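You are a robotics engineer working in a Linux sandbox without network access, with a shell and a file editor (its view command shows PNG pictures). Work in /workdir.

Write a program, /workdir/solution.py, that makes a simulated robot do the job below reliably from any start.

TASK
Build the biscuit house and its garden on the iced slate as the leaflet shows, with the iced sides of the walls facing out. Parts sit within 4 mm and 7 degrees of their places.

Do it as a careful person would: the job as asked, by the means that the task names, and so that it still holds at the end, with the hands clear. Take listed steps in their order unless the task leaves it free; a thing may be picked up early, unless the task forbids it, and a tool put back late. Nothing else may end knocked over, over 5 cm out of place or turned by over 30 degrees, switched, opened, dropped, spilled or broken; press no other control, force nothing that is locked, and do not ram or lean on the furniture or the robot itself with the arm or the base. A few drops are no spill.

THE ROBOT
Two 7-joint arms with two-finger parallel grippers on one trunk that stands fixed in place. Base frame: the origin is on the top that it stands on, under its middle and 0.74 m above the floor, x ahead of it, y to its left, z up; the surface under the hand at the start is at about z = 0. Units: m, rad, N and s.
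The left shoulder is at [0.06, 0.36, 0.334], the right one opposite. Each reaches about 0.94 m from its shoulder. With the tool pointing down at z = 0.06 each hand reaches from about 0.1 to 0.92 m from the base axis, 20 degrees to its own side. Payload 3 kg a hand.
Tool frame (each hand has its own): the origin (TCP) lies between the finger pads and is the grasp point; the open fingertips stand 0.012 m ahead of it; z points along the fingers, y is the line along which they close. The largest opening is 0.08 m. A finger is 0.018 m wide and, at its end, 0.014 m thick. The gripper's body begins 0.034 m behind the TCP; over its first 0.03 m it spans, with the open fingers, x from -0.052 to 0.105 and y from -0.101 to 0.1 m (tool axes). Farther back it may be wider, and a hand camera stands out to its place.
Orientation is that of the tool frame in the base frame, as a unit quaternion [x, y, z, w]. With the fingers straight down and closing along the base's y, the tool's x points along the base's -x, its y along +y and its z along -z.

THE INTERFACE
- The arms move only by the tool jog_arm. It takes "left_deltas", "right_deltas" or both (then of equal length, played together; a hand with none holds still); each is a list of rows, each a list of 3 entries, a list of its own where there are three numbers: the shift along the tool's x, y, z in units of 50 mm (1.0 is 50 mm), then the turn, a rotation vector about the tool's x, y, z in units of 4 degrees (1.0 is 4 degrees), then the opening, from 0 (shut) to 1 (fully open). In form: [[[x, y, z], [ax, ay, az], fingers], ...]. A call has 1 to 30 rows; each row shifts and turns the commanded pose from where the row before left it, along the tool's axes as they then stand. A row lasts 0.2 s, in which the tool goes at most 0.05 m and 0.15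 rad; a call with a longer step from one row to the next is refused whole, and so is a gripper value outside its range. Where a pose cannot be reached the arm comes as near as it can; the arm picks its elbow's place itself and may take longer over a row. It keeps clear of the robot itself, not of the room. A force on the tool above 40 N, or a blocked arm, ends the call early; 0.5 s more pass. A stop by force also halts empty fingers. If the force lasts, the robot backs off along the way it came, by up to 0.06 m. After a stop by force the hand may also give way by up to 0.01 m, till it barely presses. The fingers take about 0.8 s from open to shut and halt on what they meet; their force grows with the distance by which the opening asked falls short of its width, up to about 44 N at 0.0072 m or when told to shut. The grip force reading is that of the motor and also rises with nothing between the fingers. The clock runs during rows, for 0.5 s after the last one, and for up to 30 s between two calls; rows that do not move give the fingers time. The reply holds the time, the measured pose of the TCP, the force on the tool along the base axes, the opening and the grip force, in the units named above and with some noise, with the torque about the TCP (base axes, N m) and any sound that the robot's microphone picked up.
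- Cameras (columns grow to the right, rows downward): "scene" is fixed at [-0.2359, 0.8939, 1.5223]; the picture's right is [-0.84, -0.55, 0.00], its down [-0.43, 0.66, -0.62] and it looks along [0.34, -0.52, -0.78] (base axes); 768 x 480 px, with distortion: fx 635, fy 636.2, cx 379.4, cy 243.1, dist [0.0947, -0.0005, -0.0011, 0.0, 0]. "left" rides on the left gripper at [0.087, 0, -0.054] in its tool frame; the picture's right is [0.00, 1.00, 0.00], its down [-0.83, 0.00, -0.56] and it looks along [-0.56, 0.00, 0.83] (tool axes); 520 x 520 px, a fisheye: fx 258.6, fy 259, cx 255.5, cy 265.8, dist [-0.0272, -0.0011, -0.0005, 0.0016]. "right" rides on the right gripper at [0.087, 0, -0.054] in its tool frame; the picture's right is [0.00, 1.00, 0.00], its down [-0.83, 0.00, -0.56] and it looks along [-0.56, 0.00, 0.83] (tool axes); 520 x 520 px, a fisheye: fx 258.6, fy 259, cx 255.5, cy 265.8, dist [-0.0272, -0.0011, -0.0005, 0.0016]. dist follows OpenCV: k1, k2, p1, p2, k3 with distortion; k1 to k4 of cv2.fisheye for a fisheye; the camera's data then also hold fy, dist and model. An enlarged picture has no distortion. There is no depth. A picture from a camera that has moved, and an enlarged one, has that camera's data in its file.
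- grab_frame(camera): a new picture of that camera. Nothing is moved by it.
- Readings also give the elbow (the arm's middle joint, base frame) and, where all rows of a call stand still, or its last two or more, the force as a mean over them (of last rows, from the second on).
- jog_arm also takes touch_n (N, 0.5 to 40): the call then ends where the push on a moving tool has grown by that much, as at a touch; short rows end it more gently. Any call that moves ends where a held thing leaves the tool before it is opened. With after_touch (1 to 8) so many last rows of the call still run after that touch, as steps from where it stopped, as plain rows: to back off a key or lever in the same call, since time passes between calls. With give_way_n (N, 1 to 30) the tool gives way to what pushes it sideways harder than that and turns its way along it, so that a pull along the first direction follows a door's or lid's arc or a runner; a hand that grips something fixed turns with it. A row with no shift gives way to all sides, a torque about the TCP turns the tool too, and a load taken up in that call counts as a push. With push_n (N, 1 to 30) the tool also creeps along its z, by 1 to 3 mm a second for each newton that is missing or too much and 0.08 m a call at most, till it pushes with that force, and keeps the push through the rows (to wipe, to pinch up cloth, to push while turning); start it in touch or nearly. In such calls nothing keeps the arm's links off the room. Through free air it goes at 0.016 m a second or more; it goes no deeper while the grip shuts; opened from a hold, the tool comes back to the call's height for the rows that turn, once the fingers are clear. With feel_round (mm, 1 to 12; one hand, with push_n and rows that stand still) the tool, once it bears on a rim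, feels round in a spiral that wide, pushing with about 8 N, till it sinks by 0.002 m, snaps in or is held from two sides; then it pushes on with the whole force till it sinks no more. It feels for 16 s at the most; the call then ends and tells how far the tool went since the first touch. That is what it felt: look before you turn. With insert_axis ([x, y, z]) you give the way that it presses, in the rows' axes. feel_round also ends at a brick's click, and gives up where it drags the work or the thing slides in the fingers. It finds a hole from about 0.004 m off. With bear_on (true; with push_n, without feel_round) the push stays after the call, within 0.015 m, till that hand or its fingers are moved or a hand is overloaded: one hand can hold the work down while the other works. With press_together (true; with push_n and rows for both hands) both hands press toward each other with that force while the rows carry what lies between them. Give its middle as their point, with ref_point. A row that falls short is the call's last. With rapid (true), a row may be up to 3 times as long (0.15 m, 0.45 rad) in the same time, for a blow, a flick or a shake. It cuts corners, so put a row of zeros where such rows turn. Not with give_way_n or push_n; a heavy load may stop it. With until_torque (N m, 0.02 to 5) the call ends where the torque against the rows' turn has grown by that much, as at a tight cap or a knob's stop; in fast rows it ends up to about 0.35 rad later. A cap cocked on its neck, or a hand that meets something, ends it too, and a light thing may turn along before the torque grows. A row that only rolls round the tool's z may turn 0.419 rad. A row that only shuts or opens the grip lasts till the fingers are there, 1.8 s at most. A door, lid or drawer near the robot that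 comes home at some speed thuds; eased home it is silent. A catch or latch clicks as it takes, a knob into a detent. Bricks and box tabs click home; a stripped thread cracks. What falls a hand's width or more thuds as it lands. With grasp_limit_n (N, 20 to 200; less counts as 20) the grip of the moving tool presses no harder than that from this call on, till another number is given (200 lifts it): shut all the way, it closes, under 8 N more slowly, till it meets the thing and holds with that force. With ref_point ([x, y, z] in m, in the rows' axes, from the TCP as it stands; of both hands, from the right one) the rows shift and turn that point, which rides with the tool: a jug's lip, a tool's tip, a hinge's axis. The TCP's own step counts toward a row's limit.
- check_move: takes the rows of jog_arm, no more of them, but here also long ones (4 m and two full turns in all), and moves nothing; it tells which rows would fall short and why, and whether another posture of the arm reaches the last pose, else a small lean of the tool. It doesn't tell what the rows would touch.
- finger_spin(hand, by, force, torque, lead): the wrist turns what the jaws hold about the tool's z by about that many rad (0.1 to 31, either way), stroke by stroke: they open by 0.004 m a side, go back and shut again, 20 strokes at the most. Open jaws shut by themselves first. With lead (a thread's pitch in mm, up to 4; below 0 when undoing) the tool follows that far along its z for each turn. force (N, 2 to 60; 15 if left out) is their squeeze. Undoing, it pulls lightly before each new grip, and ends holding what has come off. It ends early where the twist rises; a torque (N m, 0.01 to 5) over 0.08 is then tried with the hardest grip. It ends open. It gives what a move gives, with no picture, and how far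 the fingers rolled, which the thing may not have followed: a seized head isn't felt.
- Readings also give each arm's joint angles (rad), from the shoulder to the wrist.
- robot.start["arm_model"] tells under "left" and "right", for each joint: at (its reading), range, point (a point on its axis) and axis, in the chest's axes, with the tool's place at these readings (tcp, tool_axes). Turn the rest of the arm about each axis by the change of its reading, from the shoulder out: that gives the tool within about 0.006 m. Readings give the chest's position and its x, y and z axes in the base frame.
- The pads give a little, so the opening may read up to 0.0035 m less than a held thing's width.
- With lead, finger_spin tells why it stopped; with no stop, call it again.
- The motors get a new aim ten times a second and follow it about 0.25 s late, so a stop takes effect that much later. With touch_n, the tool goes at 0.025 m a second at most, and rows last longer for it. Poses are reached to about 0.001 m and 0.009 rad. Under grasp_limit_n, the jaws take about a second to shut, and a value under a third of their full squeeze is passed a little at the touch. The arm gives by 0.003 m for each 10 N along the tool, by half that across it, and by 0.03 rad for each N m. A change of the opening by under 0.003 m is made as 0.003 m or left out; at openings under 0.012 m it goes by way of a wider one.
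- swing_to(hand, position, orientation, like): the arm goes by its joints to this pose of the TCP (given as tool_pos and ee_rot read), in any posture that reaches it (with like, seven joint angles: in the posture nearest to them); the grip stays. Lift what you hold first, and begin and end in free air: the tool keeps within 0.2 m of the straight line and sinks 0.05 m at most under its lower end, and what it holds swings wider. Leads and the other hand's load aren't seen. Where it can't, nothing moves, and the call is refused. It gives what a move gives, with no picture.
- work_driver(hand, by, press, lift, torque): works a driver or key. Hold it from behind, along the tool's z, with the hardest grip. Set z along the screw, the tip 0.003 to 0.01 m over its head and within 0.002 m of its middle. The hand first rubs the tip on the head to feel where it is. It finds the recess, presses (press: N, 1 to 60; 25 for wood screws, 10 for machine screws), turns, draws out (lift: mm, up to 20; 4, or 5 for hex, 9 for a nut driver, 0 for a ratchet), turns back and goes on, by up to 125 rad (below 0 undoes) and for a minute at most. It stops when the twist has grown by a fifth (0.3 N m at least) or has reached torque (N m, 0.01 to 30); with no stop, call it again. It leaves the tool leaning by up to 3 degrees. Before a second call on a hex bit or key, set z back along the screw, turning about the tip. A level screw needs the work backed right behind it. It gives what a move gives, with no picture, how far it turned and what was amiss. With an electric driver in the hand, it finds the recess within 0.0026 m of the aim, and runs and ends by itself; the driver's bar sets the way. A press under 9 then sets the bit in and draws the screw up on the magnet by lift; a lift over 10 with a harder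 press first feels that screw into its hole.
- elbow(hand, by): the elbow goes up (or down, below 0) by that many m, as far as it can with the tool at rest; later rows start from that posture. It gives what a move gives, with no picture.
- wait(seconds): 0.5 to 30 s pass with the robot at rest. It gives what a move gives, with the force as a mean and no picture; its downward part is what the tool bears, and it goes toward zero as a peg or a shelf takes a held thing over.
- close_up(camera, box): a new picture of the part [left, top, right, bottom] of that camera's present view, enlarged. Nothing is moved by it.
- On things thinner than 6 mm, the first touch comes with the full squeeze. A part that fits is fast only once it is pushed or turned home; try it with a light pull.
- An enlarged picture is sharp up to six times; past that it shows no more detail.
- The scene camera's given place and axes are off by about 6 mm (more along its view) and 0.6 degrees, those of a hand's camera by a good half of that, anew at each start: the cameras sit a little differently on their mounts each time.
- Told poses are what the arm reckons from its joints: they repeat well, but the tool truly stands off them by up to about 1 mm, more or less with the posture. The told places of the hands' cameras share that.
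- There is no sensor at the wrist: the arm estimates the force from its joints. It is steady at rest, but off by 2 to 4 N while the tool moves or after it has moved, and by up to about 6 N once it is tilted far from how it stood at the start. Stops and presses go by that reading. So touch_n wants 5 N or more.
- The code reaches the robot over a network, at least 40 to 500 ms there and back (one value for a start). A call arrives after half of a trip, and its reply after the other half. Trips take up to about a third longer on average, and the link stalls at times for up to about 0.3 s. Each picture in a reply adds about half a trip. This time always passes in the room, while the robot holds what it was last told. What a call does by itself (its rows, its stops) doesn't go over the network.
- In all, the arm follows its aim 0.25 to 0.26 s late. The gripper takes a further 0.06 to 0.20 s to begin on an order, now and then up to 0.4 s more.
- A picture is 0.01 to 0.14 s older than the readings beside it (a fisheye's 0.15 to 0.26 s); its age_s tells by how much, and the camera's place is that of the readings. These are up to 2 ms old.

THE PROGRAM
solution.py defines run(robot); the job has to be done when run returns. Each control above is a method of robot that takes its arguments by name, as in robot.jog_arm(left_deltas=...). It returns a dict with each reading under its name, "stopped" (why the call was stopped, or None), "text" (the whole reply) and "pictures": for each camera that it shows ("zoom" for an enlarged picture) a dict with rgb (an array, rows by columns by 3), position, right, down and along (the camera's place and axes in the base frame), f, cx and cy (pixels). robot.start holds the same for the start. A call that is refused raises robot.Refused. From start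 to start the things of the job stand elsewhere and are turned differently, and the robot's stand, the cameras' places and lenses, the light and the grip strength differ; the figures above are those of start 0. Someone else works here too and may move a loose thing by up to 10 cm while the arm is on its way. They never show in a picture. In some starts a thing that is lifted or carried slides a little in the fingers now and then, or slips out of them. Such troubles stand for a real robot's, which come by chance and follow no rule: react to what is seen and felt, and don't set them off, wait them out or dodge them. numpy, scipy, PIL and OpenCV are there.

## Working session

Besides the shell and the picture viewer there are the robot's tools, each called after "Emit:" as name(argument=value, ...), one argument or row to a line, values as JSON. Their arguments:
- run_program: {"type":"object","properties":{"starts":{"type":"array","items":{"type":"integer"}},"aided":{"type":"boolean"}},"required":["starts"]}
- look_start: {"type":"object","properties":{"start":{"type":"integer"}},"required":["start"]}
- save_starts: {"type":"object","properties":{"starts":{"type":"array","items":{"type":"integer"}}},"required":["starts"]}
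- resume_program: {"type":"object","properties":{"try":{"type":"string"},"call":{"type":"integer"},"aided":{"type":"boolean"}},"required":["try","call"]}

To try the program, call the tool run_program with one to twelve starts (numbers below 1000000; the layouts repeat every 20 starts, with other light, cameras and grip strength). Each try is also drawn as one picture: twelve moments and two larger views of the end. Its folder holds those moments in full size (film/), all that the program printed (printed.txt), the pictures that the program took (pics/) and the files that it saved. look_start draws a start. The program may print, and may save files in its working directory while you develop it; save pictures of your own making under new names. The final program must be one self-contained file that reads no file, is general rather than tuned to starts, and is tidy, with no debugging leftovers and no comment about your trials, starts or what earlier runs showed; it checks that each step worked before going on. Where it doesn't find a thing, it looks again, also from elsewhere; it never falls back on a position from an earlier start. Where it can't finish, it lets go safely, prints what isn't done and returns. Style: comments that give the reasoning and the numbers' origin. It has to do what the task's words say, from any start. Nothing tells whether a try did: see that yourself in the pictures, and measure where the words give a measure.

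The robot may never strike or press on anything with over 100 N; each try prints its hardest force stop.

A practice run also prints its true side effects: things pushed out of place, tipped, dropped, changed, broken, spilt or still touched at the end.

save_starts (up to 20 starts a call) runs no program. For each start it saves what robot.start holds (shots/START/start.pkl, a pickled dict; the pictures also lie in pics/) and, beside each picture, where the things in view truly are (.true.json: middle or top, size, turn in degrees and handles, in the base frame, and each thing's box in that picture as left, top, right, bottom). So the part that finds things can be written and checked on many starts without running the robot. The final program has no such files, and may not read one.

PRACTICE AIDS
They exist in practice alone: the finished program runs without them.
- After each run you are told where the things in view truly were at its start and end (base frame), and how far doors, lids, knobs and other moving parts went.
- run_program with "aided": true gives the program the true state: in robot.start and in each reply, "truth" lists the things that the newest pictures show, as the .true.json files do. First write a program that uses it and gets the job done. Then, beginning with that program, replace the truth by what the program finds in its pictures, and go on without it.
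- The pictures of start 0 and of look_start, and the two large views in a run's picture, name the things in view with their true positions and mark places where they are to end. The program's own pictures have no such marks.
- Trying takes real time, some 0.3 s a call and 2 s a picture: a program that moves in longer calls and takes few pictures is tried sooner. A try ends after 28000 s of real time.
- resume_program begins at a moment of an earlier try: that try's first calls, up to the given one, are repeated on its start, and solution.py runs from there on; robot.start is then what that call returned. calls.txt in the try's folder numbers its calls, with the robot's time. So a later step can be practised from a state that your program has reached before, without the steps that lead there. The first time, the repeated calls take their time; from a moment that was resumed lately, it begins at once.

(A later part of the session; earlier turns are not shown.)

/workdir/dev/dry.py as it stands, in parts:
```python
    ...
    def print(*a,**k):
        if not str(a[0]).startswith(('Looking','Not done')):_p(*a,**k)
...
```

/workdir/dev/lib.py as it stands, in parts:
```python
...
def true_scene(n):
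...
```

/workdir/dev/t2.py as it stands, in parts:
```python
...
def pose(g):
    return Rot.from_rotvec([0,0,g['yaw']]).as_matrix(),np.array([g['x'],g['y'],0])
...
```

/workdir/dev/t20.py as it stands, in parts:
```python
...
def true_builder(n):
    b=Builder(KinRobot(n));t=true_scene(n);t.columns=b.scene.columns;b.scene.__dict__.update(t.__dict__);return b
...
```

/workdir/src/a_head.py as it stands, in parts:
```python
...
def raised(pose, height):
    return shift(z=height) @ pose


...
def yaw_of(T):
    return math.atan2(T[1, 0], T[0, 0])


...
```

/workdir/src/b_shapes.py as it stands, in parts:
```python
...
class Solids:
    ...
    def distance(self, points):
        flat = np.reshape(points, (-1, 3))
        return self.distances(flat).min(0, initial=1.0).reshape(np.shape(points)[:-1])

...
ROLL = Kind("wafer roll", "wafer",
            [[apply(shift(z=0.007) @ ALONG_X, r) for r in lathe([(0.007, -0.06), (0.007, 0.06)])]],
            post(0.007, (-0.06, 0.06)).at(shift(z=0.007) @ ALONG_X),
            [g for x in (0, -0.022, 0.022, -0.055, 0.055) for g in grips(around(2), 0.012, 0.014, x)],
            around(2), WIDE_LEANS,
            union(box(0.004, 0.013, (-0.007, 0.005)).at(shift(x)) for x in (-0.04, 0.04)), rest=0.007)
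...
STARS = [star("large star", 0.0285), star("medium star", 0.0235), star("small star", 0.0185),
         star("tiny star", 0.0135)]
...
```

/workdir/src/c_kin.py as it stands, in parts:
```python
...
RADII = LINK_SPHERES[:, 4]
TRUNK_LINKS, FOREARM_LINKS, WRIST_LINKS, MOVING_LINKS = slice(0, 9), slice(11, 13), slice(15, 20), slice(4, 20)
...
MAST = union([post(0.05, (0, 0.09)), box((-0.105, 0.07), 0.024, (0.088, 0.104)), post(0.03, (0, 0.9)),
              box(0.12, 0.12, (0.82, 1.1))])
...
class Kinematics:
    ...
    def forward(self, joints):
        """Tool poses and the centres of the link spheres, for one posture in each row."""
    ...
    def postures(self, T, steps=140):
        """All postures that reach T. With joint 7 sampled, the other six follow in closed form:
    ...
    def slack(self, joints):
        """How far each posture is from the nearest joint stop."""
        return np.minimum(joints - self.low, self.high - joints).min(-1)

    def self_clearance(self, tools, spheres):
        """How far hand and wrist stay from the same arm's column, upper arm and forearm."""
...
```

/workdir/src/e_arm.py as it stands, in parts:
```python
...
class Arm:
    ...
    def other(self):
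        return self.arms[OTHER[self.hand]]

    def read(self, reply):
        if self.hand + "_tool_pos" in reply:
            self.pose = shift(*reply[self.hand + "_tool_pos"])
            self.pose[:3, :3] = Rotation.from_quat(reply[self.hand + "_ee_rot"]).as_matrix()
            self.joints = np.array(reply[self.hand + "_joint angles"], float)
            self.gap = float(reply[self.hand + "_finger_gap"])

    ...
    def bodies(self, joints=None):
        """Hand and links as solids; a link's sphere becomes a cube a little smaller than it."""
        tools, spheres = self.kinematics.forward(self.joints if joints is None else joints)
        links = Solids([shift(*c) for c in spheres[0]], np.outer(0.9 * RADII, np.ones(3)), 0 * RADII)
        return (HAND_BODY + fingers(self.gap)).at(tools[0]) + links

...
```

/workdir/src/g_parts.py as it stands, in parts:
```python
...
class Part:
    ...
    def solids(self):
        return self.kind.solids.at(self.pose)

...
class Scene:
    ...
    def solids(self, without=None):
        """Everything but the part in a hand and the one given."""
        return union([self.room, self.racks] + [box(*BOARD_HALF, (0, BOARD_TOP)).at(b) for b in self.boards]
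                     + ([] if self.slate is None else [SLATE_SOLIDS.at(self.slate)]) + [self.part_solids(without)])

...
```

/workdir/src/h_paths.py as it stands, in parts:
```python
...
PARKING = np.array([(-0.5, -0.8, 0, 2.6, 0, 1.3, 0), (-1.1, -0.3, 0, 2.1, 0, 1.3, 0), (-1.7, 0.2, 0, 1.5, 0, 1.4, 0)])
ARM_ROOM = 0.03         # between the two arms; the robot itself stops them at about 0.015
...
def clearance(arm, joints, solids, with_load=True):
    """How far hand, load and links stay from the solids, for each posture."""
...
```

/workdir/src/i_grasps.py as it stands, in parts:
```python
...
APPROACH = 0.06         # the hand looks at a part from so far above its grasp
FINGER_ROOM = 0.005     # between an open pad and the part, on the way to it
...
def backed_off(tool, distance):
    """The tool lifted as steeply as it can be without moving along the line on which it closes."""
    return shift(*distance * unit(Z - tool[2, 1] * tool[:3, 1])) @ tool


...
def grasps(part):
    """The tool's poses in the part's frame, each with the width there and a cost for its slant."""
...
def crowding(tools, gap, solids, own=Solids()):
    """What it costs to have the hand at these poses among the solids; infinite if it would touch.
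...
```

```bash
cd /workdir; cat src/k_building.py; cat dev/lib.py
```

```text
# ---------------------------------------------------------------- building

TOLERANCE = 0.0032, radians(5.5)    # the task's 4 mm and 7 degrees, less what measuring may be off by
SEATED = 0.003, radians(4)          # a part is let go only this near the end of its way
MENDABLE = 0.008, radians(31)       # a part this near its place is set right without lifting it out
# After a jam the aim is varied by about half the play of a groove, along the slate's axes.
RETRIES = [(0, 0), (0, 0), (0.0007, 0.0007), (-0.0007, -0.0007)]
SPARE_MOVES = 24    # for staging, mending and mishaps; more than a good run ever needs


def deviation(kind, pose, goal):
    """How far a part's middle is from where it should be, and by what angle it is turned from that."""
    length = norm(apply(pose, kind.middle) - apply(goal, kind.middle))
    if kind.is_round:
        return length, math.acos(min(1.0, pose[:3, 2] @ goal[:3, 2]))
    return length, min(apart(pose, goal @ turn(angle * Z))[1] for angle in kind.turns)


class Builder:
    def __init__(self, robot):
        by_hand = {}
        for hand in HANDS:
            by_hand[hand] = Arm(hand, robot, by_hand)
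        self.arms = list(by_hand.values())
        self.scene = Scene(self.arms)
        self.pilot = Pilot(self.scene)
        self.lookout = Lookout(self.arms, self.pilot)
        self.steps = leaflet()
        self.places = [place for step in self.steps for place in step]
        self.mishaps = Trouble, robot.Refused
        self.taken_from = None      # the plan by which the part in a hand was taken, and the tool's pose then

    def open_places(self):
        return [place for place in self.places if not place.part]

    def holder(self):
        return next((arm for arm in self.arms if arm.load), None)

    def prepare(self):
        self.lookout.survey(self.places, [view for arm in self.arms for view in self.lookout.calibrate(arm)])

    def build(self):
        """Fills the places in their order. After a mishap it looks at everything again."""
        in_doubt = False
        for _ in range(len(self.places) + SPARE_MOVES):
            try:
                if in_doubt:
                    self.review()
                    if self.open_places() and not self.holder():
                        self.lookout.survey(self.open_places())
                    in_doubt = False
                if not self.open_places():
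                    return
                step = next(step for step in self.steps if self.open_places()[0] in step)
                self.fill(self.open_places()[0])
                if len(step) > 1 and all(place.part for place in step):
                    in_doubt = not self.review()
            except self.mishaps as mishap:
                print("Looking again: %s." % mishap)
                note("TROUBLE", mishap)
                in_doubt = True

    def errors(self, part, place):
        return deviation(part.kind, part.pose, self.scene.slate @ place.pose)

    def plan(self, part, way, failures=()):
        return plan_move(self.scene, self.arms, part, [self.scene.slate @ pose for pose in way], failures)

    def fill(self, place):
        """Makes one move towards filling this place."""
        holder = self.holder()
        parts = [holder.load] if holder else [part for part in self.scene.parts if not part.place]
        parts = [part for part in parts if part.kind is place.kind]
        if holder and (not parts or len(place.failures) % 2 == 0):
            return self.set_down(*self.taken_from)      # a second failure calls for a new grasp
        if not parts:
            raise Trouble("no %s was found" % place.kind.name)
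        for part in parts:
            if not holder and is_within(self.errors(part, place), MENDABLE):
                return self.mend(part, place)
        plans = [(plan, part) for part in parts if (plan := self.plan(part, place.way, place.failures))]
        if not plans:
            return self.set_down(*self.taken_from) if holder else self.stage(parts[0], place)
        plan, part = min(plans, key=lambda choice: choice[0].cost)
        note("PLAN", part.kind.name, plan.arm.hand, round(plan.cost, 2), show(plan.grasp))
        if holder or self.grip(plan, part):
            place.failures.append((plan.arm, plan.grasp))       # it counts as one until it has worked
            self.carry(plan)
            self.put(plan, place, place.way)
            place.failures.pop()

    def mend(self, part, place):
        """Takes a part that sits a little off, lifts it by 2 mm and sets it right."""
        way = [raised(place.pose, 0.002)] * 2 + [place.pose]
        plan = None if is_within(self.errors(part, place), TOLERANCE) else self.plan(part, way)
        note("MEND", part.kind.name, np.round(self.errors(part, place), 4), plan and (plan.arm.hand, round(plan.cost, 2), show(plan.grasp)))
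        place.mendings += 1 if plan else 2
        if not plan:
            self.judge(part, place)
        elif self.grip(plan, part):
            self.put(plan, place, way)

    def stage(self, part, place):
        """Moves a part that no one grasp can bring to its place to a free spot from which one can."""
        scene, kind, start = self.scene, part.kind, part.pose
        lowest = apply(start, kind.mesh.points)[:, 2].min()
        stances = [np.eye(4)] + [turn(a * Z) @ shift(*-start[:3, 3]) @ raised(start, start[2, 3] - lowest)
                                 for a in around(6) if kind.is_round and not part.is_upright]
        for spot, stance in itertools.product(scene.free_spots(part)[:4], stances):
            stop = shift(*spot) @ stance
            plan = self.plan(part, [inv(scene.slate) @ raised(stop, height) for height in (0.015, 0.006, 0.001)])
            scene.lay(part, stop)
            leads_on, part.pose = plan and self.plan(part, place.way), start
            if leads_on:
                note("STAGE", kind.name, plan.arm.hand, round(plan.cost, 2), spot, show(plan.grasp))
                if self.grip(plan, part):
                    self.lift(plan.arm)
                    self.set_down(plan.putting, plan.arm.kinematics.forward(plan.putting[-1])[0][0])
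                return
        raise Trouble("no grasp suits the %s" % kind.name)

    def grip(self, plan, part):
        """Closes the fingers on the part. Gives False if it lies so differently that the plan is void."""
        arm, planned, name = plan.arm, part.pose, part.kind.name
        if not self.pilot.visit(arm, plan.taking):
            raise Trouble("the way to the %s is blocked" % name)
        arm.opening = min(plan.width + 2 * FINGER_ROOM, MAX_GAP)
        arm.move(backed_off(part.pose @ plan.grasp, APPROACH))
        if not self.lookout.confirm(arm, part):
            raise Trouble("the %s is no longer where it was seen" % name)
        tool = part.pose @ plan.grasp
        if not is_within(apart(tool, planned @ plan.grasp), (0.006, radians(6))) \
                or np.isinf(crowding([tool], arm.opening - 0.002, self.scene.solids(without=part), part.solids)):
            return False
        arm.move(backed_off(tool, 0.025))
        arm.settle(backed_off(tool, 0.025), 0.0007)
        if not arm.move(tool, pace=SLOW, guard=GUARD) and apart(arm.pose, tool)[0] > 0.002:
            arm.move(backed_off(arm.pose, APPROACH))
            raise Trouble("the hand met something on its way to the %s" % name)
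        arm.set_fingers(0)
        note(" grip", round(arm.gap, 4), plan.width, show(inv(tool) @ arm.pose))
        if not 0.8 * plan.width - 0.003 < arm.gap < plan.width + 0.004:
            gap = arm.gap
            self.let_go(arm, plan.width + 2 * FINGER_ROOM)
            raise Trouble("the fingers closed to %.0f mm on the %s" % (1000 * gap, name))
        arm.load, arm.grasp, arm.held_gap = part, inv(part.pose) @ arm.pose, arm.gap
        self.taken_from = plan.taking, raised(arm.pose, 0.001)
        self.scene.parts.remove(part)
        return True

    def lift(self, arm):
        """Draws the part slowly out of its rack, and takes it up to the top of the hand's way down."""
        top = arm.kinematics.forward(self.taken_from[0][0])[0][0]
        if arm.pose[2, 3] < top[2, 3] - 0.025:
            arm.move(raised(arm.pose, 0.02), pace=SLOW)
            arm.move(raised(arm.pose, top[2, 3] - arm.pose[2, 3]))

    def carry(self, plan):
        self.lift(plan.arm)
        if not self.pilot.visit(plan.arm, plan.putting):
            raise Trouble("the way to the slate is blocked")

    def let_go(self, arm, opening):
        arm.load = None
        arm.set_fingers(max(opening, 0.016))
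        arm.move(backed_off(arm.pose, 0.025), pace=SLOW)
        arm.move(backed_off(arm.pose, APPROACH - 0.025))

    def set_down(self, postures, tool):
        """Sets the part in the hand down on the bench, or back into its rack, at this pose of the tool."""
        arm = self.holder()
        part = arm.load
        note("SET DOWN", part.kind.name)
        if not self.pilot.visit(arm, postures):
            raise Trouble("the way to the bench is blocked")
        arm.move(raised(tool, 0.025))
        arm.settle(raised(tool, 0.025))
        if not arm.move(tool, pace=CREEP, guard=GUARD) and not part.kind.is_loose:
            arm.feel_in()
        self.scene.lay(part, arm.pose @ inv(arm.grasp))
        self.scene.parts.append(part)
        self.let_go(arm, arm.gap + 2 * RELEASE_ROOM + 0.002)

    def put(self, plan, place, way):
        """Lowers the part in the hand along this way, lets it go at its end and looks at it there."""
        arm, part, scene = plan.arm, plan.arm.load, self.scene
        kind = part.kind
        planned = arm.kinematics.forward(plan.putting[-1])[0][0]

        def tool_at(pose):
            return min((scene.slate @ pose @ turn(angle * Z) @ arm.grasp for angle in kind.turns),
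                       key=lambda tool: apart(tool, planned)[1])

        def is_at(pose, limits):
            return is_within(apart(arm.pose, tool_at(pose)), limits)

        self.lookout.post_watcher(arm, Part(kind, scene.slate @ place.pose), np.r_[[arm.joints], plan.putting])
        self.lookout.gauge(arm, is_known=False)
        *upper, hover, mouth, end = way
        if not is_within(apart(tool_at(end), planned), (0.012, radians(10))):
            raise Trouble("the %s has shifted in the fingers" % kind.name)
        if arm.pose[2, 3] > tool_at(way[0])[2, 3] + 0.02 and not arm.move(backed_off(tool_at(way[0]), 0.015)):
            raise Trouble("the way down to the slate is blocked")
        for pose in upper:
            arm.move(tool_at(pose), pace=SLOW, guard=GUARD)
        for offset in RETRIES:
            for _ in range(3):
                arm.move(tool_at(hover), pace=SLOW, guard=GUARD)
                views = self.lookout.gauge(arm)
                if is_at(hover, (0.002, radians(2))):
                    break
            aim = shift(*offset) @ self.stick_offset(place, views)
            arm.move(tool_at(aim @ mouth), pace=SLOW, guard=GUARD)
            arm.settle(tool_at(aim @ mouth))
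            entered = aim @ blend(mouth, end, min(1, 0.010 / apart(mouth, end)[0]))
            arm.move(tool_at(entered), tool_at(end), pace=CREEP, guard=GUARD)
            if place.is_slot and arm.pose[2, 3] > tool_at(end)[2, 3] + 0.003:
                arm.feel_in()
            self.lookout.gauge(arm)
            note(" seated", kind.name, show(inv(tool_at(end) @ inv(arm.grasp)) @ part.pose))
            if is_within(deviation(kind, part.pose, scene.slate @ end), SEATED):
                break
            arm.move(raised(arm.pose, mouth[2, 3] - (inv(scene.slate) @ part.pose)[2, 3]), pace=SLOW)
        else:
            raise Trouble("the %s does not go into its place" % kind.name)
        if not place.is_slot and not is_at(end, (0.001, radians(1.5))):
            arm.move(tool_at(end), pace=CREEP, guard=GUARD)
        part.pose = scene.slate @ place.pose @ inv(end) @ inv(scene.slate) @ arm.pose @ inv(arm.grasp)
        scene.parts.append(part)
        self.let_go(arm, arm.gap + 2 * RELEASE_ROOM + 0.002)
        if not self.lookout.inspect(arm, part, place):
            raise Trouble("the %s did not stay in its place" % kind.name)
        self.judge(part, place)

    def stick_offset(self, place, views):
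        """For a part of the tree: how far the stick's top leans off the socket, in the slate's frame."""
        stick = self.scene.trunk()
        if not (stick and place.is_in_tree):
            return np.eye(4)
        solids = self.scene.part_solids(stick) + self.holder().load.solids + SLATE_SOLIDS.at(self.scene.slate)
        upright = self.scene.slate @ shift(*SOCKET, SEAT)
        pose, agreed = refine(STICK, upright, views, [0.0003, 0.0003, 0.0003, 0.03, 0.03, 1e-6], solids,
                              frame=upright @ shift(z=0.006))
        keep("stick", STICK, pose, views, solids)
        top = apply(inv(upright) @ pose, (STICK_TOP - SEAT) * Z)
        note(" stick", round(agreed, 2), (1000 * top).round(1))
        return shift(*top[:2])

    def judge(self, part, place):
        """Counts a part as built if it sits well, or if it sits near and mending has been tried enough."""
        errors = self.errors(part, place)
        is_built = is_within(errors, MENDABLE if place.mendings > 1 else TOLERANCE)
        note(" JUDGE", part.kind.name, show(inv(self.scene.slate @ place.pose) @ part.pose), np.round(errors, 4), is_built)
        place.part, part.place = (part, place) if is_built else (None, None)

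    def review(self):
        """Measures all that is built from several sides, and opens the places again where it is amiss;
        tells whether all of it was found. Walls under a roof and the lower parts of the tree can't be
        seen, but they can't have been moved either."""
        if self.holder():
            self.pilot.go(self.holder(), PARKING[0])
        views = self.lookout.slate_views()
        built, all_found = [place for place in self.places if place.part], True
        for i, place in enumerate(built):
            if any(p.is_in_tree and place.is_in_tree or (p.kind, place.kind) == (ROOF, WALL) for p in built[i + 1:]):
                continue
            if self.lookout.remeasure(place.part, place, views):
                self.judge(place.part, place)
            else:
                self.scene.parts.remove(place.part)
                place.part, all_found = None, False
        return all_found

    def finish(self):
        """Lets go of what is still held, takes the hands away and tells what is amiss."""
        try:
            if self.holder():
                self.set_down(*self.taken_from)
            for arm in self.arms:
                self.pilot.go(arm, PARKING[0])
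        except self.mishaps as mishap:
            print("While clearing away: %s." % mishap)
        for place in self.places:
            if not place.part:
                print("Not done: the %s is not in its place." % place.kind.name)
            elif not is_within(errors := self.errors(place.part, place), TOLERANCE):
                print("In doubt: the %s seems %.1f mm and %.0f degrees off."
                      % (place.kind.name, 1000 * errors[0], math.degrees(errors[1])))


def run(robot):
    builder = Builder(robot)
    try:
        builder.prepare()
        builder.build()
    except builder.mishaps as mishap:
        print("Stopped: %s." % mishap)
    builder.finish()
import glob,pickle,json,os,sys,time,types
import numpy as np
np.set_printoptions(precision=4,suppress=True,linewidth=170)
for _f in sorted(glob.glob('/workdir/src/*.py')): exec(compile(open(_f).read(),_f,'exec'),globals())
def start_of(n): return pickle.load(open(f'/workdir/shots/{n%20}/start.pkl','rb'))
def truth(n):
    al={}
    for f in glob.glob(f'/workdir/shots/{n%20}/pics/*.true.json'):
        for x in json.load(open(f))['things']: al[(x['name'],tuple(x['centre']))]=x
    return list(al.values())
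def thaw(d,eye):
    v=View.__new__(View);v.__dict__.update(d);l=Lens.__new__(Lens);l.__dict__.update(d['lens']);v.lens=l
    b=Solids();b.__dict__.update(d['robot_bodies']);v.robot_bodies=b;v.eye=eye;return v
def load_survey(d):
    eyes={};out=[]
    for h,t,v in pickle.load(open(d+'/views.pkl','rb')):
        if h not in eyes:
            e=Eye.__new__(Eye);e.mount=inv(v['tool'])@v['told'];e.correction=np.eye(4);e.white=np.ones(3,np.float32);eyes[h]=e
        w=thaw(v,eyes[h]);w.lens.centre=w.lens.centre+(0 if w.lens.bend is None else np.array(FISHEYE_OFFSET));w.tag=t;w.hand=h;out.append(w)
    return out,eyes
SURVEYS=sorted(glob.glob('/workdir/runs/009_start*')+glob.glob('/workdir/runs/010_start*'))
def num(d): return int(d.split('start')[-1].split('_')[0].split('/')[0])
def save(ims,cols=None,f='/workdir/pics/m.png'):
    ims=[np.uint8(np.clip(i,0,255)) for i in ims];ims=[np.dstack([i]*3) if i.ndim==2 else i for i in ims]
    cols=cols or len(ims);h=max(i.shape[0] for i in ims);w=max(i.shape[1] for i in ims)
    m=np.zeros((h*((len(ims)+cols-1)//cols),w*cols,3),np.uint8)
    for k,i in enumerate(ims):m[k//cols*h:k//cols*h+i.shape[0],k%cols*w:k%cols*w+i.shape[1]]=i
    cv2.imwrite(f,m[...,::-1])
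def six(T): return np.r_[T[:3,3]*1000,np.degrees(rotvec_of(T))].round(2)
KINDS={'door gable':DOOR_GABLE,'round window gable':WINDOW_GABLE,'biscuit wall':WALL,'biscuit roof':ROOF,'wafer roll':ROLL,'chocolate stick':STICK,'large star biscuit':STARS[0],'medium star biscuit':STARS[1],'small star biscuit':STARS[2],'tiny star biscuit':STARS[3],'meringue tip':TIP,'sugar snowman':SNOWMAN,'biscuit fence':FENCE}
def true_parts(n):
    out=[]
    for x in truth(n):
        if x['name'] in KINDS:
            k=KINDS[x['name']];y=radians(x['yaw']+(90 if k is ROLL else 0));z=x['centre'][2]-x['size'][2]/2
            out.append((k,planar(*x['centre'][:2],z,y),x))
    return out
def calibrated(d):
    f=d+'/cal.pkl';vs,eyes=load_survey(d)
    if not os.path.exists(f):
        r={}
        for h in HANDS:
            mine=[v for v in vs if v.hand==h]
            s=calibrate(eyes[h],[v for v in mine if v.tag in('mid','calz','b0','b1','b3')],spot_slate(mine[0]));r[h]=(eyes[h].correction,s)
        pickle.dump(r,open(f,'wb'))
    r=pickle.load(open(f,'rb'))
    for h in HANDS:
        eyes[h].correction=r[h][0];g=np.array([(x,y,ICING_TOP) for x in np.arange(.03,.06,.004) for y in np.arange(-.03,.08,.004)])
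        eyes[h].white=white_of([v for v in vs if v.hand==h and v.tag=='calz'],r[h][1])
    return vs,eyes,r['left'][1]
def mask(v,k,T):
    m=np.zeros(v.rgb.shape[:2],np.uint8)
    for f in k.mesh.faces: cv2.fillPoly(m,[np.int32(v.project(apply(T,f))*8)],1,shift=3)
    return m

PAL={'biscuit':(200,80,0),'wafer':(255,255,0),'chocolate':(120,0,200),'green':(0,220,0),'meringue':(0,255,255),'sugar':(255,255,255),'red':(255,0,0),'board':(110,110,110),'table':(60,60,60)}
def classes(v): return sum(v.likeness(k)[...,None]*np.float32(c) for k,c in PAL.items())

def overlay(v,k,T,size=260,solids=Solids(),rad=None):
    c=v.project(apply(T,k.middle));r=(rad or k.radius*1.25)/v.pixel_size(apply(T,k.middle));sc=size/(2*r)
    M=np.float32([[sc,0,size/2-sc*c[0]],[0,sc,size/2-sc*c[1]]]);im=cv2.warpAffine(v.rgb,M,(size,size),flags=cv2.INTER_CUBIC)
    m=match_part(k,T,v,.001,solids);P=outline(k,T,v)[0]
    for p in v.project(apply(T,P)): cv2.circle(im,tuple(np.int32((M@np.r_[p,1])*8).tolist()),6,(0,0,255),-1,shift=3)
    for p,e in zip((m.pixels+m.peaks[:,None]*m.normals)[m.found],m.misses(T)): cv2.circle(im,tuple(np.int32((M@np.r_[p,1])*8).tolist()),6,(0,255,0) if abs(e)<2.5 else (255,0,0),-1,shift=3)
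    return im[::-1,::-1].copy()

class FakeRobot:
    def __init__(s,n): s.start=start_of(n)
def true_scene(n):
    T={x['name']:x for x in truth(n)};sc=Scene([])
    g=T['door gable'];s=T['chocolate stick'];sl=T['iced slate']
    G=planar(*g['centre'][:2],0,radians(g['yaw']+90));S=planar(*s['centre'][:2],0,radians(s['yaw']+90))
    sc.boards=[G@shift(-.036,-.052),S@shift(-.1,.095)];sc.slate=planar(*sl['centre'][:2],0,radians(sl['yaw']))
    sc.room=furniture(max(b[0,3] for b in sc.boards)+.14,-.58 if g['centre'][1]<.33 else -.53 if n==15 else -.48)+box(1.2,1.2,(-.1,0))
    for k,P,x in true_parts(n):
        if k is ROOF:P[2,3]=.018
        if k is TIP and x['tilt']>45:P=shift(*x['centre'])@turn(-1.02*Z)@ALONG_X@shift(*-k.middle)
        sc.parts.append(Part(k,P));sc.racks+=k.rack.at(P)
    have=[p.kind for p in sc.parts]
    for k,P in((TIP,S@shift(-.09,0,.01)),(SNOWMAN,G@shift(-.135,-.13,.01)),(STARS[3],S@shift(-.18,0,.01))):
        if k not in have and sc.part_solids().distance(P[:3,3]+.005*Z)>.02:sc.parts.append(Part(k,P))
    return sc

ALLK={k.name:k for k in KINDS.values()}
def kept(run,call,tag=''):
    f=sorted(glob.glob('/workdir/runs/%s*/k/%04d_%s*.pkl'%(run,call,tag)))[0]
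    tag,name,pose,vs,sol=pickle.load(open(f,'rb'));out=[]
    for d in vs:
        e=Eye.__new__(Eye);e.__dict__.update(d['eye']);v=thaw(d,e);v.rgb=cv2.imdecode(d['rgb'],1);out.append(v)
    S=Solids();S.__dict__.update(sol);return ALLK[name],pose,out,S
def dots(im,M,px,col,r=6):
    for p in px:
        if abs(p).max()<3000: cv2.circle(im,tuple(np.int32((M@np.r_[p,1])*8).tolist()),r,col,-1,shift=3)
def rect(half,z,mid=(0,0),n=40):
    t=np.linspace(-1,1,n);o=np.ones(n);return np.c_[np.r_[np.c_[t,o],np.c_[t,-o],np.c_[o,t],np.c_[-o,t]]*half+mid,np.full(4*n,z)]
def crop(v,c,rad,size):
    p=v.project(c);r=rad/v.pixel_size(c);sc=size/(2*r);M=np.float32([[sc,0,size/2-sc*p[0]],[0,sc,size/2-sc*p[1]]])
    return cv2.warpAffine(v.rgb,M,(size,size),flags=cv2.INTER_CUBIC),M
def ov(run,call,tag='',size=520,rad=None):
    k,T,vs,S=kept(run,call,tag);return [overlay(v,k,T,size,S,rad) for v in vs]
def ovs(run,call,slate=None,tag='',size=520,rad=None):
    k,T,vs,S=kept(run,call,tag);out=[]
    for v in vs:
        im=overlay(v,k,T,size,S,rad)[::-1,::-1].copy()
        if slate is not None:
            _,M=crop(v,apply(T,k.middle),rad or k.radius*1.25,size)
            m=match_slate(v,slate,.0007,S.only(S.poses[:,2,3]>.03)+k.solids.at(T));P=apply(slate,slate_edges(apply(inv(slate),v.position))[0])
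            dots(im,M,v.project(P),(255,0,255));e=np.abs(m.misses(slate))<2;mp=(m.pixels+m.peaks[:,None]*m.normals)[m.found];dots(im,M,mp[e],(0,255,255));dots(im,M,mp[~e],(255,128,0))
        out.append(im[::-1,::-1])
    return out
def state(run,call=None):
    fs=sorted(glob.glob('/workdir/runs/%s*/k/*_state.pkl'%run));f=fs[-1] if call is None else [x for x in fs if int(x.split('/')[-1][:4])<=call][-1]
    return pickle.load(open(f,'rb'))
class KinRobot:
    class Refused(Exception): pass
    def __init__(s,n): s.start=start_of(n);s.swings=[]
def builder(run,call,n=None):
    d=state(run,call);b=Builder(KinRobot(num(run) if n is None else n));s=b.scene;P=[p for st in b.steps for p in st];K={p.kind.name:p.kind for p in P}
    for a,e,q in zip(b.arms,d['eyes'],d['joints']):a.eye.correction,a.eye.white=e;a.joints=q;a.pose=a.kinematics.forward(q)[0][0]
    s.slate,s.boards,s.area=d['slate'],d['boards'],d['area'];s.racks=Solids();s.racks.__dict__.update(d['racks']);s.room=Solids();s.room.__dict__.update(d['room'])
    for p,x in zip(P,d['done']):p.part=x or None
    for nm,T,i in d['parts']:
        p=Part(K[nm],T);s.parts.append(p)
        if i is not None:p.place=P[i];P[i].part=p
    return b,P
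def swing_stats(a,q0,q1):
    Q=np.linspace(q0,q1,25);t,sp=a.kinematics.forward(Q);o=a.other.bodies()
    skin=COARSE_BODY_SKIN@np.swapaxes(t[:,:3,:3],1,2)+t[:,None,:3,3]
    def c(S): return min(S.distance(skin).min(),(S.distance(sp[:,MOVING_LINKS])-RADII[MOVING_LINKS]).min())
    p=t[:,:3,3];return np.array([c(o),c(MAST),a.kinematics.self_clearance(t,sp).min(),norm(p-np.linspace(p[0],p[-1],25),axis=1).max(),min(p[0,2],p[-1,2])-p[:,2].min(),a.kinematics.slack(q1),np.abs(q1-q0).max()])
import re
def at_call(run,call):
    """Builder with the scene of the last fill and the joints at this call."""
    b,P=builder(run,call);A={a.hand:a for a in b.arms}
    for l in open('/workdir/runs/%s/trace.txt'%run):
        w=l.split()
        if int(w[0])>call:break
        a=A[w[4]];a.joints=np.array(re.findall(r'\[([^\]]*)\]',l)[1].split(),float);a.pose=a.kinematics.forward(a.joints)[0][0]
    return b,P
def parts_of(arm,q,S):
    t,sp=arm.kinematics.forward(q);skin=COARSE_BODY_SKIN@np.swapaxes(t[:,:3,:3],1,2)+t[:,None,:3,3]
    return np.round([S.distance(skin).min(),(S.distance(sp[:,MOVING_LINKS])-RADII[MOVING_LINKS]).min()],3)
```

```bash
cd /workdir; cat dev/t20.py dev/t48.py; export OMP_NUM_THREADS=1; cat > dev/t50.py <<'E'
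exec(open('/workdir/dev/lib.py').read())
for n in range(20):
    sc=true_scene(n)
    d={}
    for p in sc.parts: d.setdefault(p.kind.name,[]).append(p.pose[:2,3].round(2).tolist())
    print(n,'slate',sc.slate[:2,3].round(2),round(math.degrees(yaw_of(sc.slate))),'roll',d.get('wafer roll'),'snow',d.get('snowman'),'stars',[d.get(k.name,[None])[0] for k in STARS],'tip',d.get('meringue tip'))
E
python dev/t50.py
```

```text
exec(open('/workdir/dev/lib.py').read())
def true_builder(n):
    b=Builder(KinRobot(n));t=true_scene(n);t.columns=b.scene.columns;b.scene.__dict__.update(t.__dict__);return b
def breakdown(b,P,p,way):
    sc=b.scene;S=sc.solids(without=p)+sc.columns;a=P.arm;F=b.scene.solids()+MAST
    tk=[backed_off(p.pose@P.grasp,d) for d in(APPROACH,.025,0)];end=a.kinematics.forward(P.putting[-1])[0][0]
    sp=min((turn(x*Z) for x in p.kind.turns),key=lambda s:apart(sc.slate@way[-1]@s@P.grasp,end)[1]);pu=[sc.slate@w@sp@P.grasp for w in way]
    g=[c for G,w,c in grasps(p) if np.allclose(G,P.grasp)][0]
    return 'g%.1f c%.1f,%.1f k%.1f,%.1f'%(g,crowding(tk[1:],P.width+2*FINGER_ROOM,S,p.solids),crowding([backed_off(pu[-1],.025)]+pu[1:],P.width+2*RELEASE_ROOM,S),column(a,tk[::2],F)[0],column(a,[pu[0],pu[-1]],F)[0])
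if __name__=='__main__':
  for n in map(int,sys.argv[1:]):
    b=true_builder(n);sc=b.scene;o=[];t0=time.time()
    for pl in b.places:
            c=[p for p in sc.parts if p.kind is pl.kind and not p.place]
            if not c:continue
            P,p=min([(b.plan(p,pl.way),p) for p in c],key=lambda q:q[0].cost if q[0] else 99)
            lean=P and np.degrees(np.arctan2(P.grasp[2,0],-P.grasp[2,2]))
            o.append(pl.kind.name[:6]+(' %s %.1f/%.0f (%s)'%(P.arm.hand[0],P.cost,lean,breakdown(b,P,p,pl.way)) if P else ' NONE!!! %s'%p.pose[:3,3].round(3))) if not P or P.cost>2.5 else 0
            p.pose=sc.slate@pl.pose;p.place=pl
    print(n,round(time.time()-t0),'; '.join(o),flush=True)
__name__='x';exec(open('/workdir/dev/t20.py').read())
for n in map(int,sys.argv[1:]):
  b=true_builder(n);sc=b.scene
  for pl in b.places:
    p=[p for p in sc.parts if p.kind is pl.kind and not p.place][0]
    if pl.kind is ROLL:break
    p.pose=sc.slate@pl.pose;p.place=pl
  S=sc.solids(without=p)+sc.columns;F=sc.solids()+MAST;print(n,p.pose[:3,3],'fixed z',F.near(p.pose[:3,3],.02).poses[:,:3,3].round(3).tolist())
  for G,w,c in grasps(p):
    tk=[backed_off(p.pose@G,d) for d in(APPROACH,.025,0)];cr=crowding(tk[1:],w+2*FINGER_ROOM,S,p.solids);T=p.pose@G
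    if abs(T[1,3]-p.pose[1,3])<.04 or T[1,2]*(T[1,3]-p.pose[1,3])>1e-4:continue
    k=[round(float(column(a,tk[::2],F)[0]),1) for a in b.arms]
    sk=apply(T,COARSE_BODY_SKIN);t,s=b.arms[0].kinematics.forward(PARKING[0])
    print('y %.3f cam %.0f wrist dy %.2f'%(T[1,3],np.sign(T[1,0]),-T[1,2]),'crowd %.1f'%cr,'fing %.4f body %.4f'%(S.distance(apply(T,finger_skin(.024))).min(),S.distance(apply(T,BODY_SKIN)).min()),'col %.3f'%gap_between(sk[None],0,s[:,:4],RADII[:4])[0],k)
0 slate [ 0.34 -0.05] -84 roll [[0.26, 0.3]] snow [[0.26, 0.19]] stars [[0.28, -0.26], [0.28, -0.39], [0.28, -0.33], [0.21, -0.53]] tip [[0.37, -0.44]]
1 slate [ 0.33 -0.05] -100 roll [[0.26, 0.3]] snow [[0.16, 0.25]] stars [[0.4, -0.45], [0.24, -0.53], [0.26, -0.34], [0.28, -0.45]] tip None
2 slate [ 0.28 -0.04] 95 roll [[0.26, 0.3]] snow [[0.26, 0.17]] stars [[0.29, -0.24], [0.28, -0.39], [0.28, -0.33], [0.26, -0.53]] tip [[0.5, -0.45]]
3 slate [0.34 0.04] -92 roll [[0.26, 0.39]] snow [[0.35, 0.31]] stars [[0.28, -0.14], [0.28, -0.29], [0.28, -0.23], [0.26, -0.35]] tip [[0.37, -0.34]]
4 slate [0.32 0.05] -23 roll [[0.25, 0.4]] snow [[0.25, 0.28]] stars [[0.28, -0.16], [0.28, -0.29], [0.28, -0.23], [0.28, -0.35]] tip [[0.4, -0.35]]
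5 slate [ 0.34 -0.05] 91 roll [[0.26, 0.3]] snow [[0.24, 0.16]] stars [[0.27, -0.25], [0.28, -0.39], [0.26, -0.32], [0.24, -0.53]] tip [[0.37, -0.44]]
6 slate [0.33 0.06] -92 roll [[0.26, 0.4]] snow [[0.32, 0.5]] stars [[0.28, -0.12], [0.28, -0.29], [0.26, -0.23], [0.28, -0.35]] tip [[0.37, -0.34]]
7 slate [0.32 0.05] -28 roll [[0.26, 0.4]] snow [[0.26, 0.27]] stars [[0.28, -0.16], [0.24, -0.43], [0.26, -0.23], [0.27, -0.34]] tip [[0.37, -0.34]]
8 slate [0.36 0.05] -100 roll [[0.26, 0.4]] snow [[0.32, 0.26]] stars [[0.3, -0.15], [0.21, -0.45], [0.28, -0.23], [0.27, -0.35]] tip [[0.37, -0.34]]
9 slate [0.31 0.06] 175 roll [[0.26, 0.4]] snow [[0.24, 0.28]] stars [[0.3, -0.15], [0.28, -0.28], [0.28, -0.22], [0.26, -0.44]] tip [[0.37, -0.33]]
10 slate [0.27 0.06] -22 roll [[0.26, 0.4]] snow [[0.35, 0.28]] stars [[0.28, -0.16], [0.28, -0.29], [0.28, -0.23], [0.28, -0.42]] tip [[0.37, -0.34]]
11 slate [ 0.28 -0.05] 145 roll [[0.26, 0.3]] snow [[0.26, 0.17]] stars [[0.25, -0.26], [0.27, -0.46], [0.28, -0.33], [0.27, -0.53]] tip [[0.44, -0.5]]
12 slate [ 0.27 -0.04] 178 roll [[0.25, 0.27]] snow [[0.29, 0.18]] stars [[0.27, -0.22], [0.26, -0.52], [0.28, -0.33], [0.28, -0.45]] tip [[0.37, -0.44]]
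13 slate [0.29 0.06] 1 roll [[0.26, 0.4]] snow [[0.31, 0.5]] stars [[0.26, -0.12], [0.28, -0.29], [0.28, -0.23], [0.28, -0.34]] tip [[0.32, -0.36]]
14 slate [0.33 0.07] -11 roll [[0.26, 0.4]] snow [[0.36, 0.5]] stars [[0.3, -0.15], [0.18, -0.43], [0.28, -0.23], [0.27, -0.32]] tip [[0.37, -0.34]]
15 slate [0.3 0. ] -14 roll [[0.26, 0.34]] snow [[0.26, 0.22]] stars [[0.27, -0.2], [0.26, -0.32], [0.25, -0.49], [0.28, -0.4]] tip [[0.46, -0.43]]
16 slate [0.26 0.07] 12 roll [[0.26, 0.4]] snow [[0.26, 0.27]] stars [[0.25, -0.14], [0.28, -0.29], [0.28, -0.23], [0.28, -0.37]] tip [[0.32, -0.2]]
17 slate [ 0.28 -0.04] -168 roll [[0.21, 0.3]] snow [[0.15, 0.22]] stars [[0.23, -0.23], [0.23, -0.39], [0.23, -0.33], [0.23, -0.45]] tip [[0.32, -0.44]]
18 slate [0.34 0.05] -100 roll [[0.26, 0.4]] snow [[0.31, 0.25]] stars [[0.28, -0.16], [0.27, -0.43], [0.28, -0.23], [0.26, -0.35]] tip [[0.37, -0.34]]
19 slate [0.34 0.06] 9 roll [[0.26, 0.38]] snow [[0.32, 0.51]] stars [[0.45, -0.39], [0.28, -0.43], [0.27, -0.21], [0.26, -0.33]] tip [[0.35, -0.33]]
```

View /workdir/start0/pics/000_scene.png

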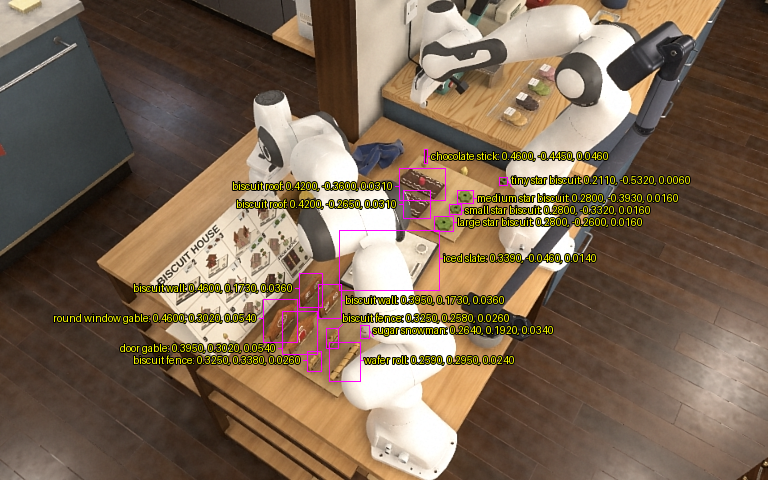

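```bash
cd /workdir; export OMP_NUM_THREADS=1; cat > dev/t51.py <<'E'
__name__='x';exec(open('/workdir/dev/t20.py').read())
def why(arm,poses,solids,other):
    k,chain=arm.kinematics,[]
    for pose in poses:
        o=k.postures(pose)
        if not len(o): return 'noik%d'%len(chain)
        chain.append(o[((chain[-1][:,None]-o)**2).sum(2).argmin(1)] if chain else o)
    chain=np.stack(chain,1);s=k.slack(chain).min(1)
    if s.max()<.07:return 'slack %.2f'%s.max()
    chain=chain[(s>.07)&(np.abs(np.diff(chain,axis=1)).max((1,2),initial=0)<1.1)]
    if not len(chain):return 'jump'
    flat=chain.reshape(-1,7);t,sp=k.forward(flat)
    own=(k.self_clearance(t,sp)-.03).reshape(chain.shape[:2]).min(1);links=((solids.distance(sp[:,MOVING_LINKS])-RADII[MOVING_LINKS]).min(1)-.01).reshape(chain.shape[:2]).min(1)
    room=(clearance(arm,flat,other,False)-ARM_ROOM).reshape(chain.shape[:2]).min(1)
    i=np.min([own,links,room],0).argmax();return 'o%.3f l%.3f r%.3f'%(own[i],links[i],room[i])
if len(sys.argv)>1 and not os.environ.get('LIB'):
 for n in map(int,sys.argv[1:]):
  b=true_builder(n);sc=b.scene
  for pl in b.places:
    p=[p for p in sc.parts if p.kind is pl.kind and not p.place][0]
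    if pl.kind is ROLL:break
    p.pose=sc.slate@pl.pose;p.place=pl
  S=sc.solids(without=p)+sc.columns;F=sc.solids()+MAST;print(n,p.pose[:3,3])
  for G,w,c in grasps(p):
    tk=[backed_off(p.pose@G,d) for d in(APPROACH,.025,0)];cr=crowding(tk[1:],w+2*FINGER_ROOM,S,p.solids);T=p.pose@G
    if not np.isfinite(cr) or T[1,2]*(T[1,3]-p.pose[1,3])>1e-4 or abs(T[1,3]-p.pose[1,3])<.04:continue
    top=raised(tk[0],max(.03,.16-tk[0][2,3]))
    print('y %.3f cam %.0f wrist dy %.2f'%(T[1,3],np.sign(T[1,0]),-T[1,2]),'crowd %.1f'%cr,[why(a,[top]+tk[::2],F,a.other.bodies(PARKING[-1])) for a in b.arms], why(b.arms[1],[top]+tk[::2],F,b.arms[0].bodies(np.array([-2.6,0.2,0,1.5,0,1.4,0]))))
E
python dev/t51.py 6
```

```text
6 [0.259 0.395 0.017]
y 0.338 cam -1 wrist dy -0.50 crowd 0.3 ['noik0', 'o0.174 l0.017 r-0.030'] o0.181 l0.015 r-0.009
y 0.339 cam -1 wrist dy -0.34 crowd 0.2 ['noik0', 'o0.174 l-0.010 r-0.046'] o0.180 l0.020 r-0.009
y 0.339 cam -1 wrist dy -0.17 crowd 0.9 ['slack 0.01', 'o0.167 l0.066 r-0.049'] o0.167 l0.066 r-0.016
y 0.340 cam -1 wrist dy -0.00 crowd 0.8 ['slack 0.02', 'o0.178 l0.007 r-0.049'] o0.170 l0.074 r-0.016
y 0.340 cam 1 wrist dy 0.00 crowd 0.8 ['slack 0.02', 'o0.183 l0.043 r-0.049'] o0.182 l0.078 r-0.016
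y 0.339 cam 1 wrist dy -0.17 crowd 0.9 ['slack 0.01', 'o0.182 l0.070 r-0.049'] o0.182 l0.070 r-0.016
y 0.339 cam 1 wrist dy -0.34 crowd 0.2 ['noik0', 'o0.182 l0.033 r-0.046'] o0.186 l0.038 r-0.009
y 0.338 cam 1 wrist dy -0.50 crowd 0.1 ['noik0', 'o0.180 l0.014 r-0.030'] o0.178 l-0.003 r-0.009
y 0.338 cam 1 wrist dy -0.64 crowd 0.0 ['slack 0.02', 'o0.150 l-0.008 r-0.015'] o0.151 l-0.004 r-0.009
y 0.337 cam 1 wrist dy -0.77 crowd 0.2 ['o-0.020 l0.031 r0.384', 'o0.154 l0.025 r-0.009'] o0.154 l0.025 r-0.009
y 0.450 cam -1 wrist dy -0.00 crowd 0.6 ['slack 0.03', 'noik0'] noik0
y 0.451 cam -1 wrist dy 0.17 crowd 0.7 ['noik0', 'noik0'] noik0
y 0.451 cam -1 wrist dy 0.34 crowd 0.2 ['slack 0.00', 'noik0'] noik0
y 0.452 cam -1 wrist dy 0.50 crowd 0.8 ['o-0.028 l0.080 r0.310', 'noik0'] noik0
y 0.452 cam 1 wrist dy 0.50 crowd 0.8 ['o-0.029 l0.080 r0.315', 'noik0'] noik0
y 0.451 cam 1 wrist dy 0.34 crowd 0.2 ['slack 0.00', 'noik0'] noik0
y 0.451 cam 1 wrist dy 0.17 crowd 0.7 ['noik0', 'noik0'] noik0
y 0.450 cam 1 wrist dy 0.00 crowd 0.6 ['slack 0.03', 'noik0'] noik0
```

```bash
cd /workdir; ls runs | tail -12; python - <<'E'
import collections
for r in ('016_start3','016_start5'):
    L=[l.split() for l in open('/workdir/runs/%s/trace.txt'%r)]
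    d=collections.defaultdict(lambda:[0,0,0]);pc,pr=0,0
    for w in L:
        c,t=float(w[1]),float(w[2]);k=w[3];d[k][0]+=1;d[k][1]+=c-pc;d[k][2]+=t-pr;pc,pr=c,t
    print(r,pc,pr,{k:(v[0],round(v[1]),round(v[2])) for k,v in d.items()})
E
grep FILL runs/016_start3/log.txt | head -8; tail -1 runs/016_start3/log.txt; ls -la --time-style=full-iso runs/016_start*/log.txt runs/016_start*/k/*survey*| cut -c30- | head -30
```

```text
015_start2
015_start4
015_start6
016_start10
016_start13
016_start16
016_start2
016_start3
016_start4
016_start5
016_start6
017_start6
016_start3 1058.6 2243.0 {'swing_to': (195, 726, 1348), 'wait': (82, 95, 151), 'grab_frame': (66, 0, 102), 'close_up': (104, 0, 131), 'jog_arm': (124, 238, 511)}
016_start5 854.6 1831.0 {'swing_to': (145, 536, 980), 'wait': (82, 87, 134), 'grab_frame': (66, 0, 87), 'close_up': (104, 0, 113), 'jog_arm': (120, 232, 517)}
  56 == FILL round window gable clock 80.2 real 263
  88 == FILL door gable clock 158.1 real 438
 146 == FILL wall clock 253.1 real 653
 186 == FILL wall clock 322.9 real 827
 243 == FILL roof clock 418.4 real 1038
 290 == FILL roof clock 499.8 real 1206
 341 == FILL wafer roll clock 585.0 real 1375
 400 == FILL wafer roll clock 686.7 real 1579
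 589 END real 2243 cpu 161
962 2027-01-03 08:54:49.756904796 +0000 runs/016_start10/k/0056_survey_wall.pkl
879 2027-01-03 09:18:13.275664491 +0000 runs/016_start10/k/0370_survey_wall.pkl
870 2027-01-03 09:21:26.131060156 +0000 runs/016_start10/k/0424_survey_wall.pkl
105 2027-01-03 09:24:12.082691449 +0000 runs/016_start10/k/0478_survey_wall.pkl
067 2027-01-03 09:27:20.190077524 +0000 runs/016_start10/k/0532_survey_wall.pkl
680 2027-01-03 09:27:54.508815663 +0000 runs/016_start10/log.txt
603 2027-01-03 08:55:08.436903958 +0000 runs/016_start13/k/0056_survey_wall.pkl
523 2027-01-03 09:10:15.977272038 +0000 runs/016_start13/k/0274_survey_wall.pkl
868 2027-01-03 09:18:08.722540336 +0000 runs/016_start13/k/0413_survey_wall.pkl
799 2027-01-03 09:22:45.630653266 +0000 runs/016_start13/k/0492_survey_wall.pkl
694 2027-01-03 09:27:10.181916945 +0000 runs/016_start13/k/0571_survey_wall.pkl
208 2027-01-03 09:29:18.648811885 +0000 runs/016_start13/log.txt
689 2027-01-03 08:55:42.812902414 +0000 runs/016_start16/k/0057_survey_wall.pkl
834 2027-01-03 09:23:09.347862252 +0000 runs/016_start16/k/0389_survey_wall.pkl
345 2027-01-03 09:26:17.768211505 +0000 runs/016_start16/k/0441_survey_wall.pkl
872 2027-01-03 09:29:38.753551945 +0000 runs/016_start16/k/0493_survey_wall.pkl
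607 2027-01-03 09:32:56.107236428 +0000 runs/016_start16/k/0545_survey_wall.pkl
570 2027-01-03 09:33:39.088800189 +0000 runs/016_start16/log.txt
837 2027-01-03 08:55:27.408903106 +0000 runs/016_start2/k/0056_survey_wall.pkl
506 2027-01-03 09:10:12.362111929 +0000 runs/016_start2/k/0248_survey_wall.pkl
443 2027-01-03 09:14:04.713733735 +0000 runs/016_start2/k/0326_survey_wall.pkl
494 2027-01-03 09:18:38.898818736 +0000 runs/016_start2/k/0404_survey_wall.pkl
834 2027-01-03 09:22:55.712829082 +0000 runs/016_start2/k/0482_survey_wall.pkl
009 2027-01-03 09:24:49.684823964 +0000 runs/016_start2/log.txt
076 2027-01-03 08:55:17.324903558 +0000 runs/016_start3/k/0056_survey_wall.pkl
873 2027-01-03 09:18:43.283305548 +0000 runs/016_start3/k/0400_survey_wall.pkl
474 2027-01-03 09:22:22.723655633 +0000 runs/016_start3/k/0461_survey_wall.pkl
891 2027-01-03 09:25:52.569668920 +0000 runs/016_start3/k/0526_survey_wall.pkl
295 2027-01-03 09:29:11.700812197 +0000 runs/016_start3/k/0583_survey_wall.pkl
959 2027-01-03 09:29:55.196810244 +0000 runs/016_start3/log.txt
```

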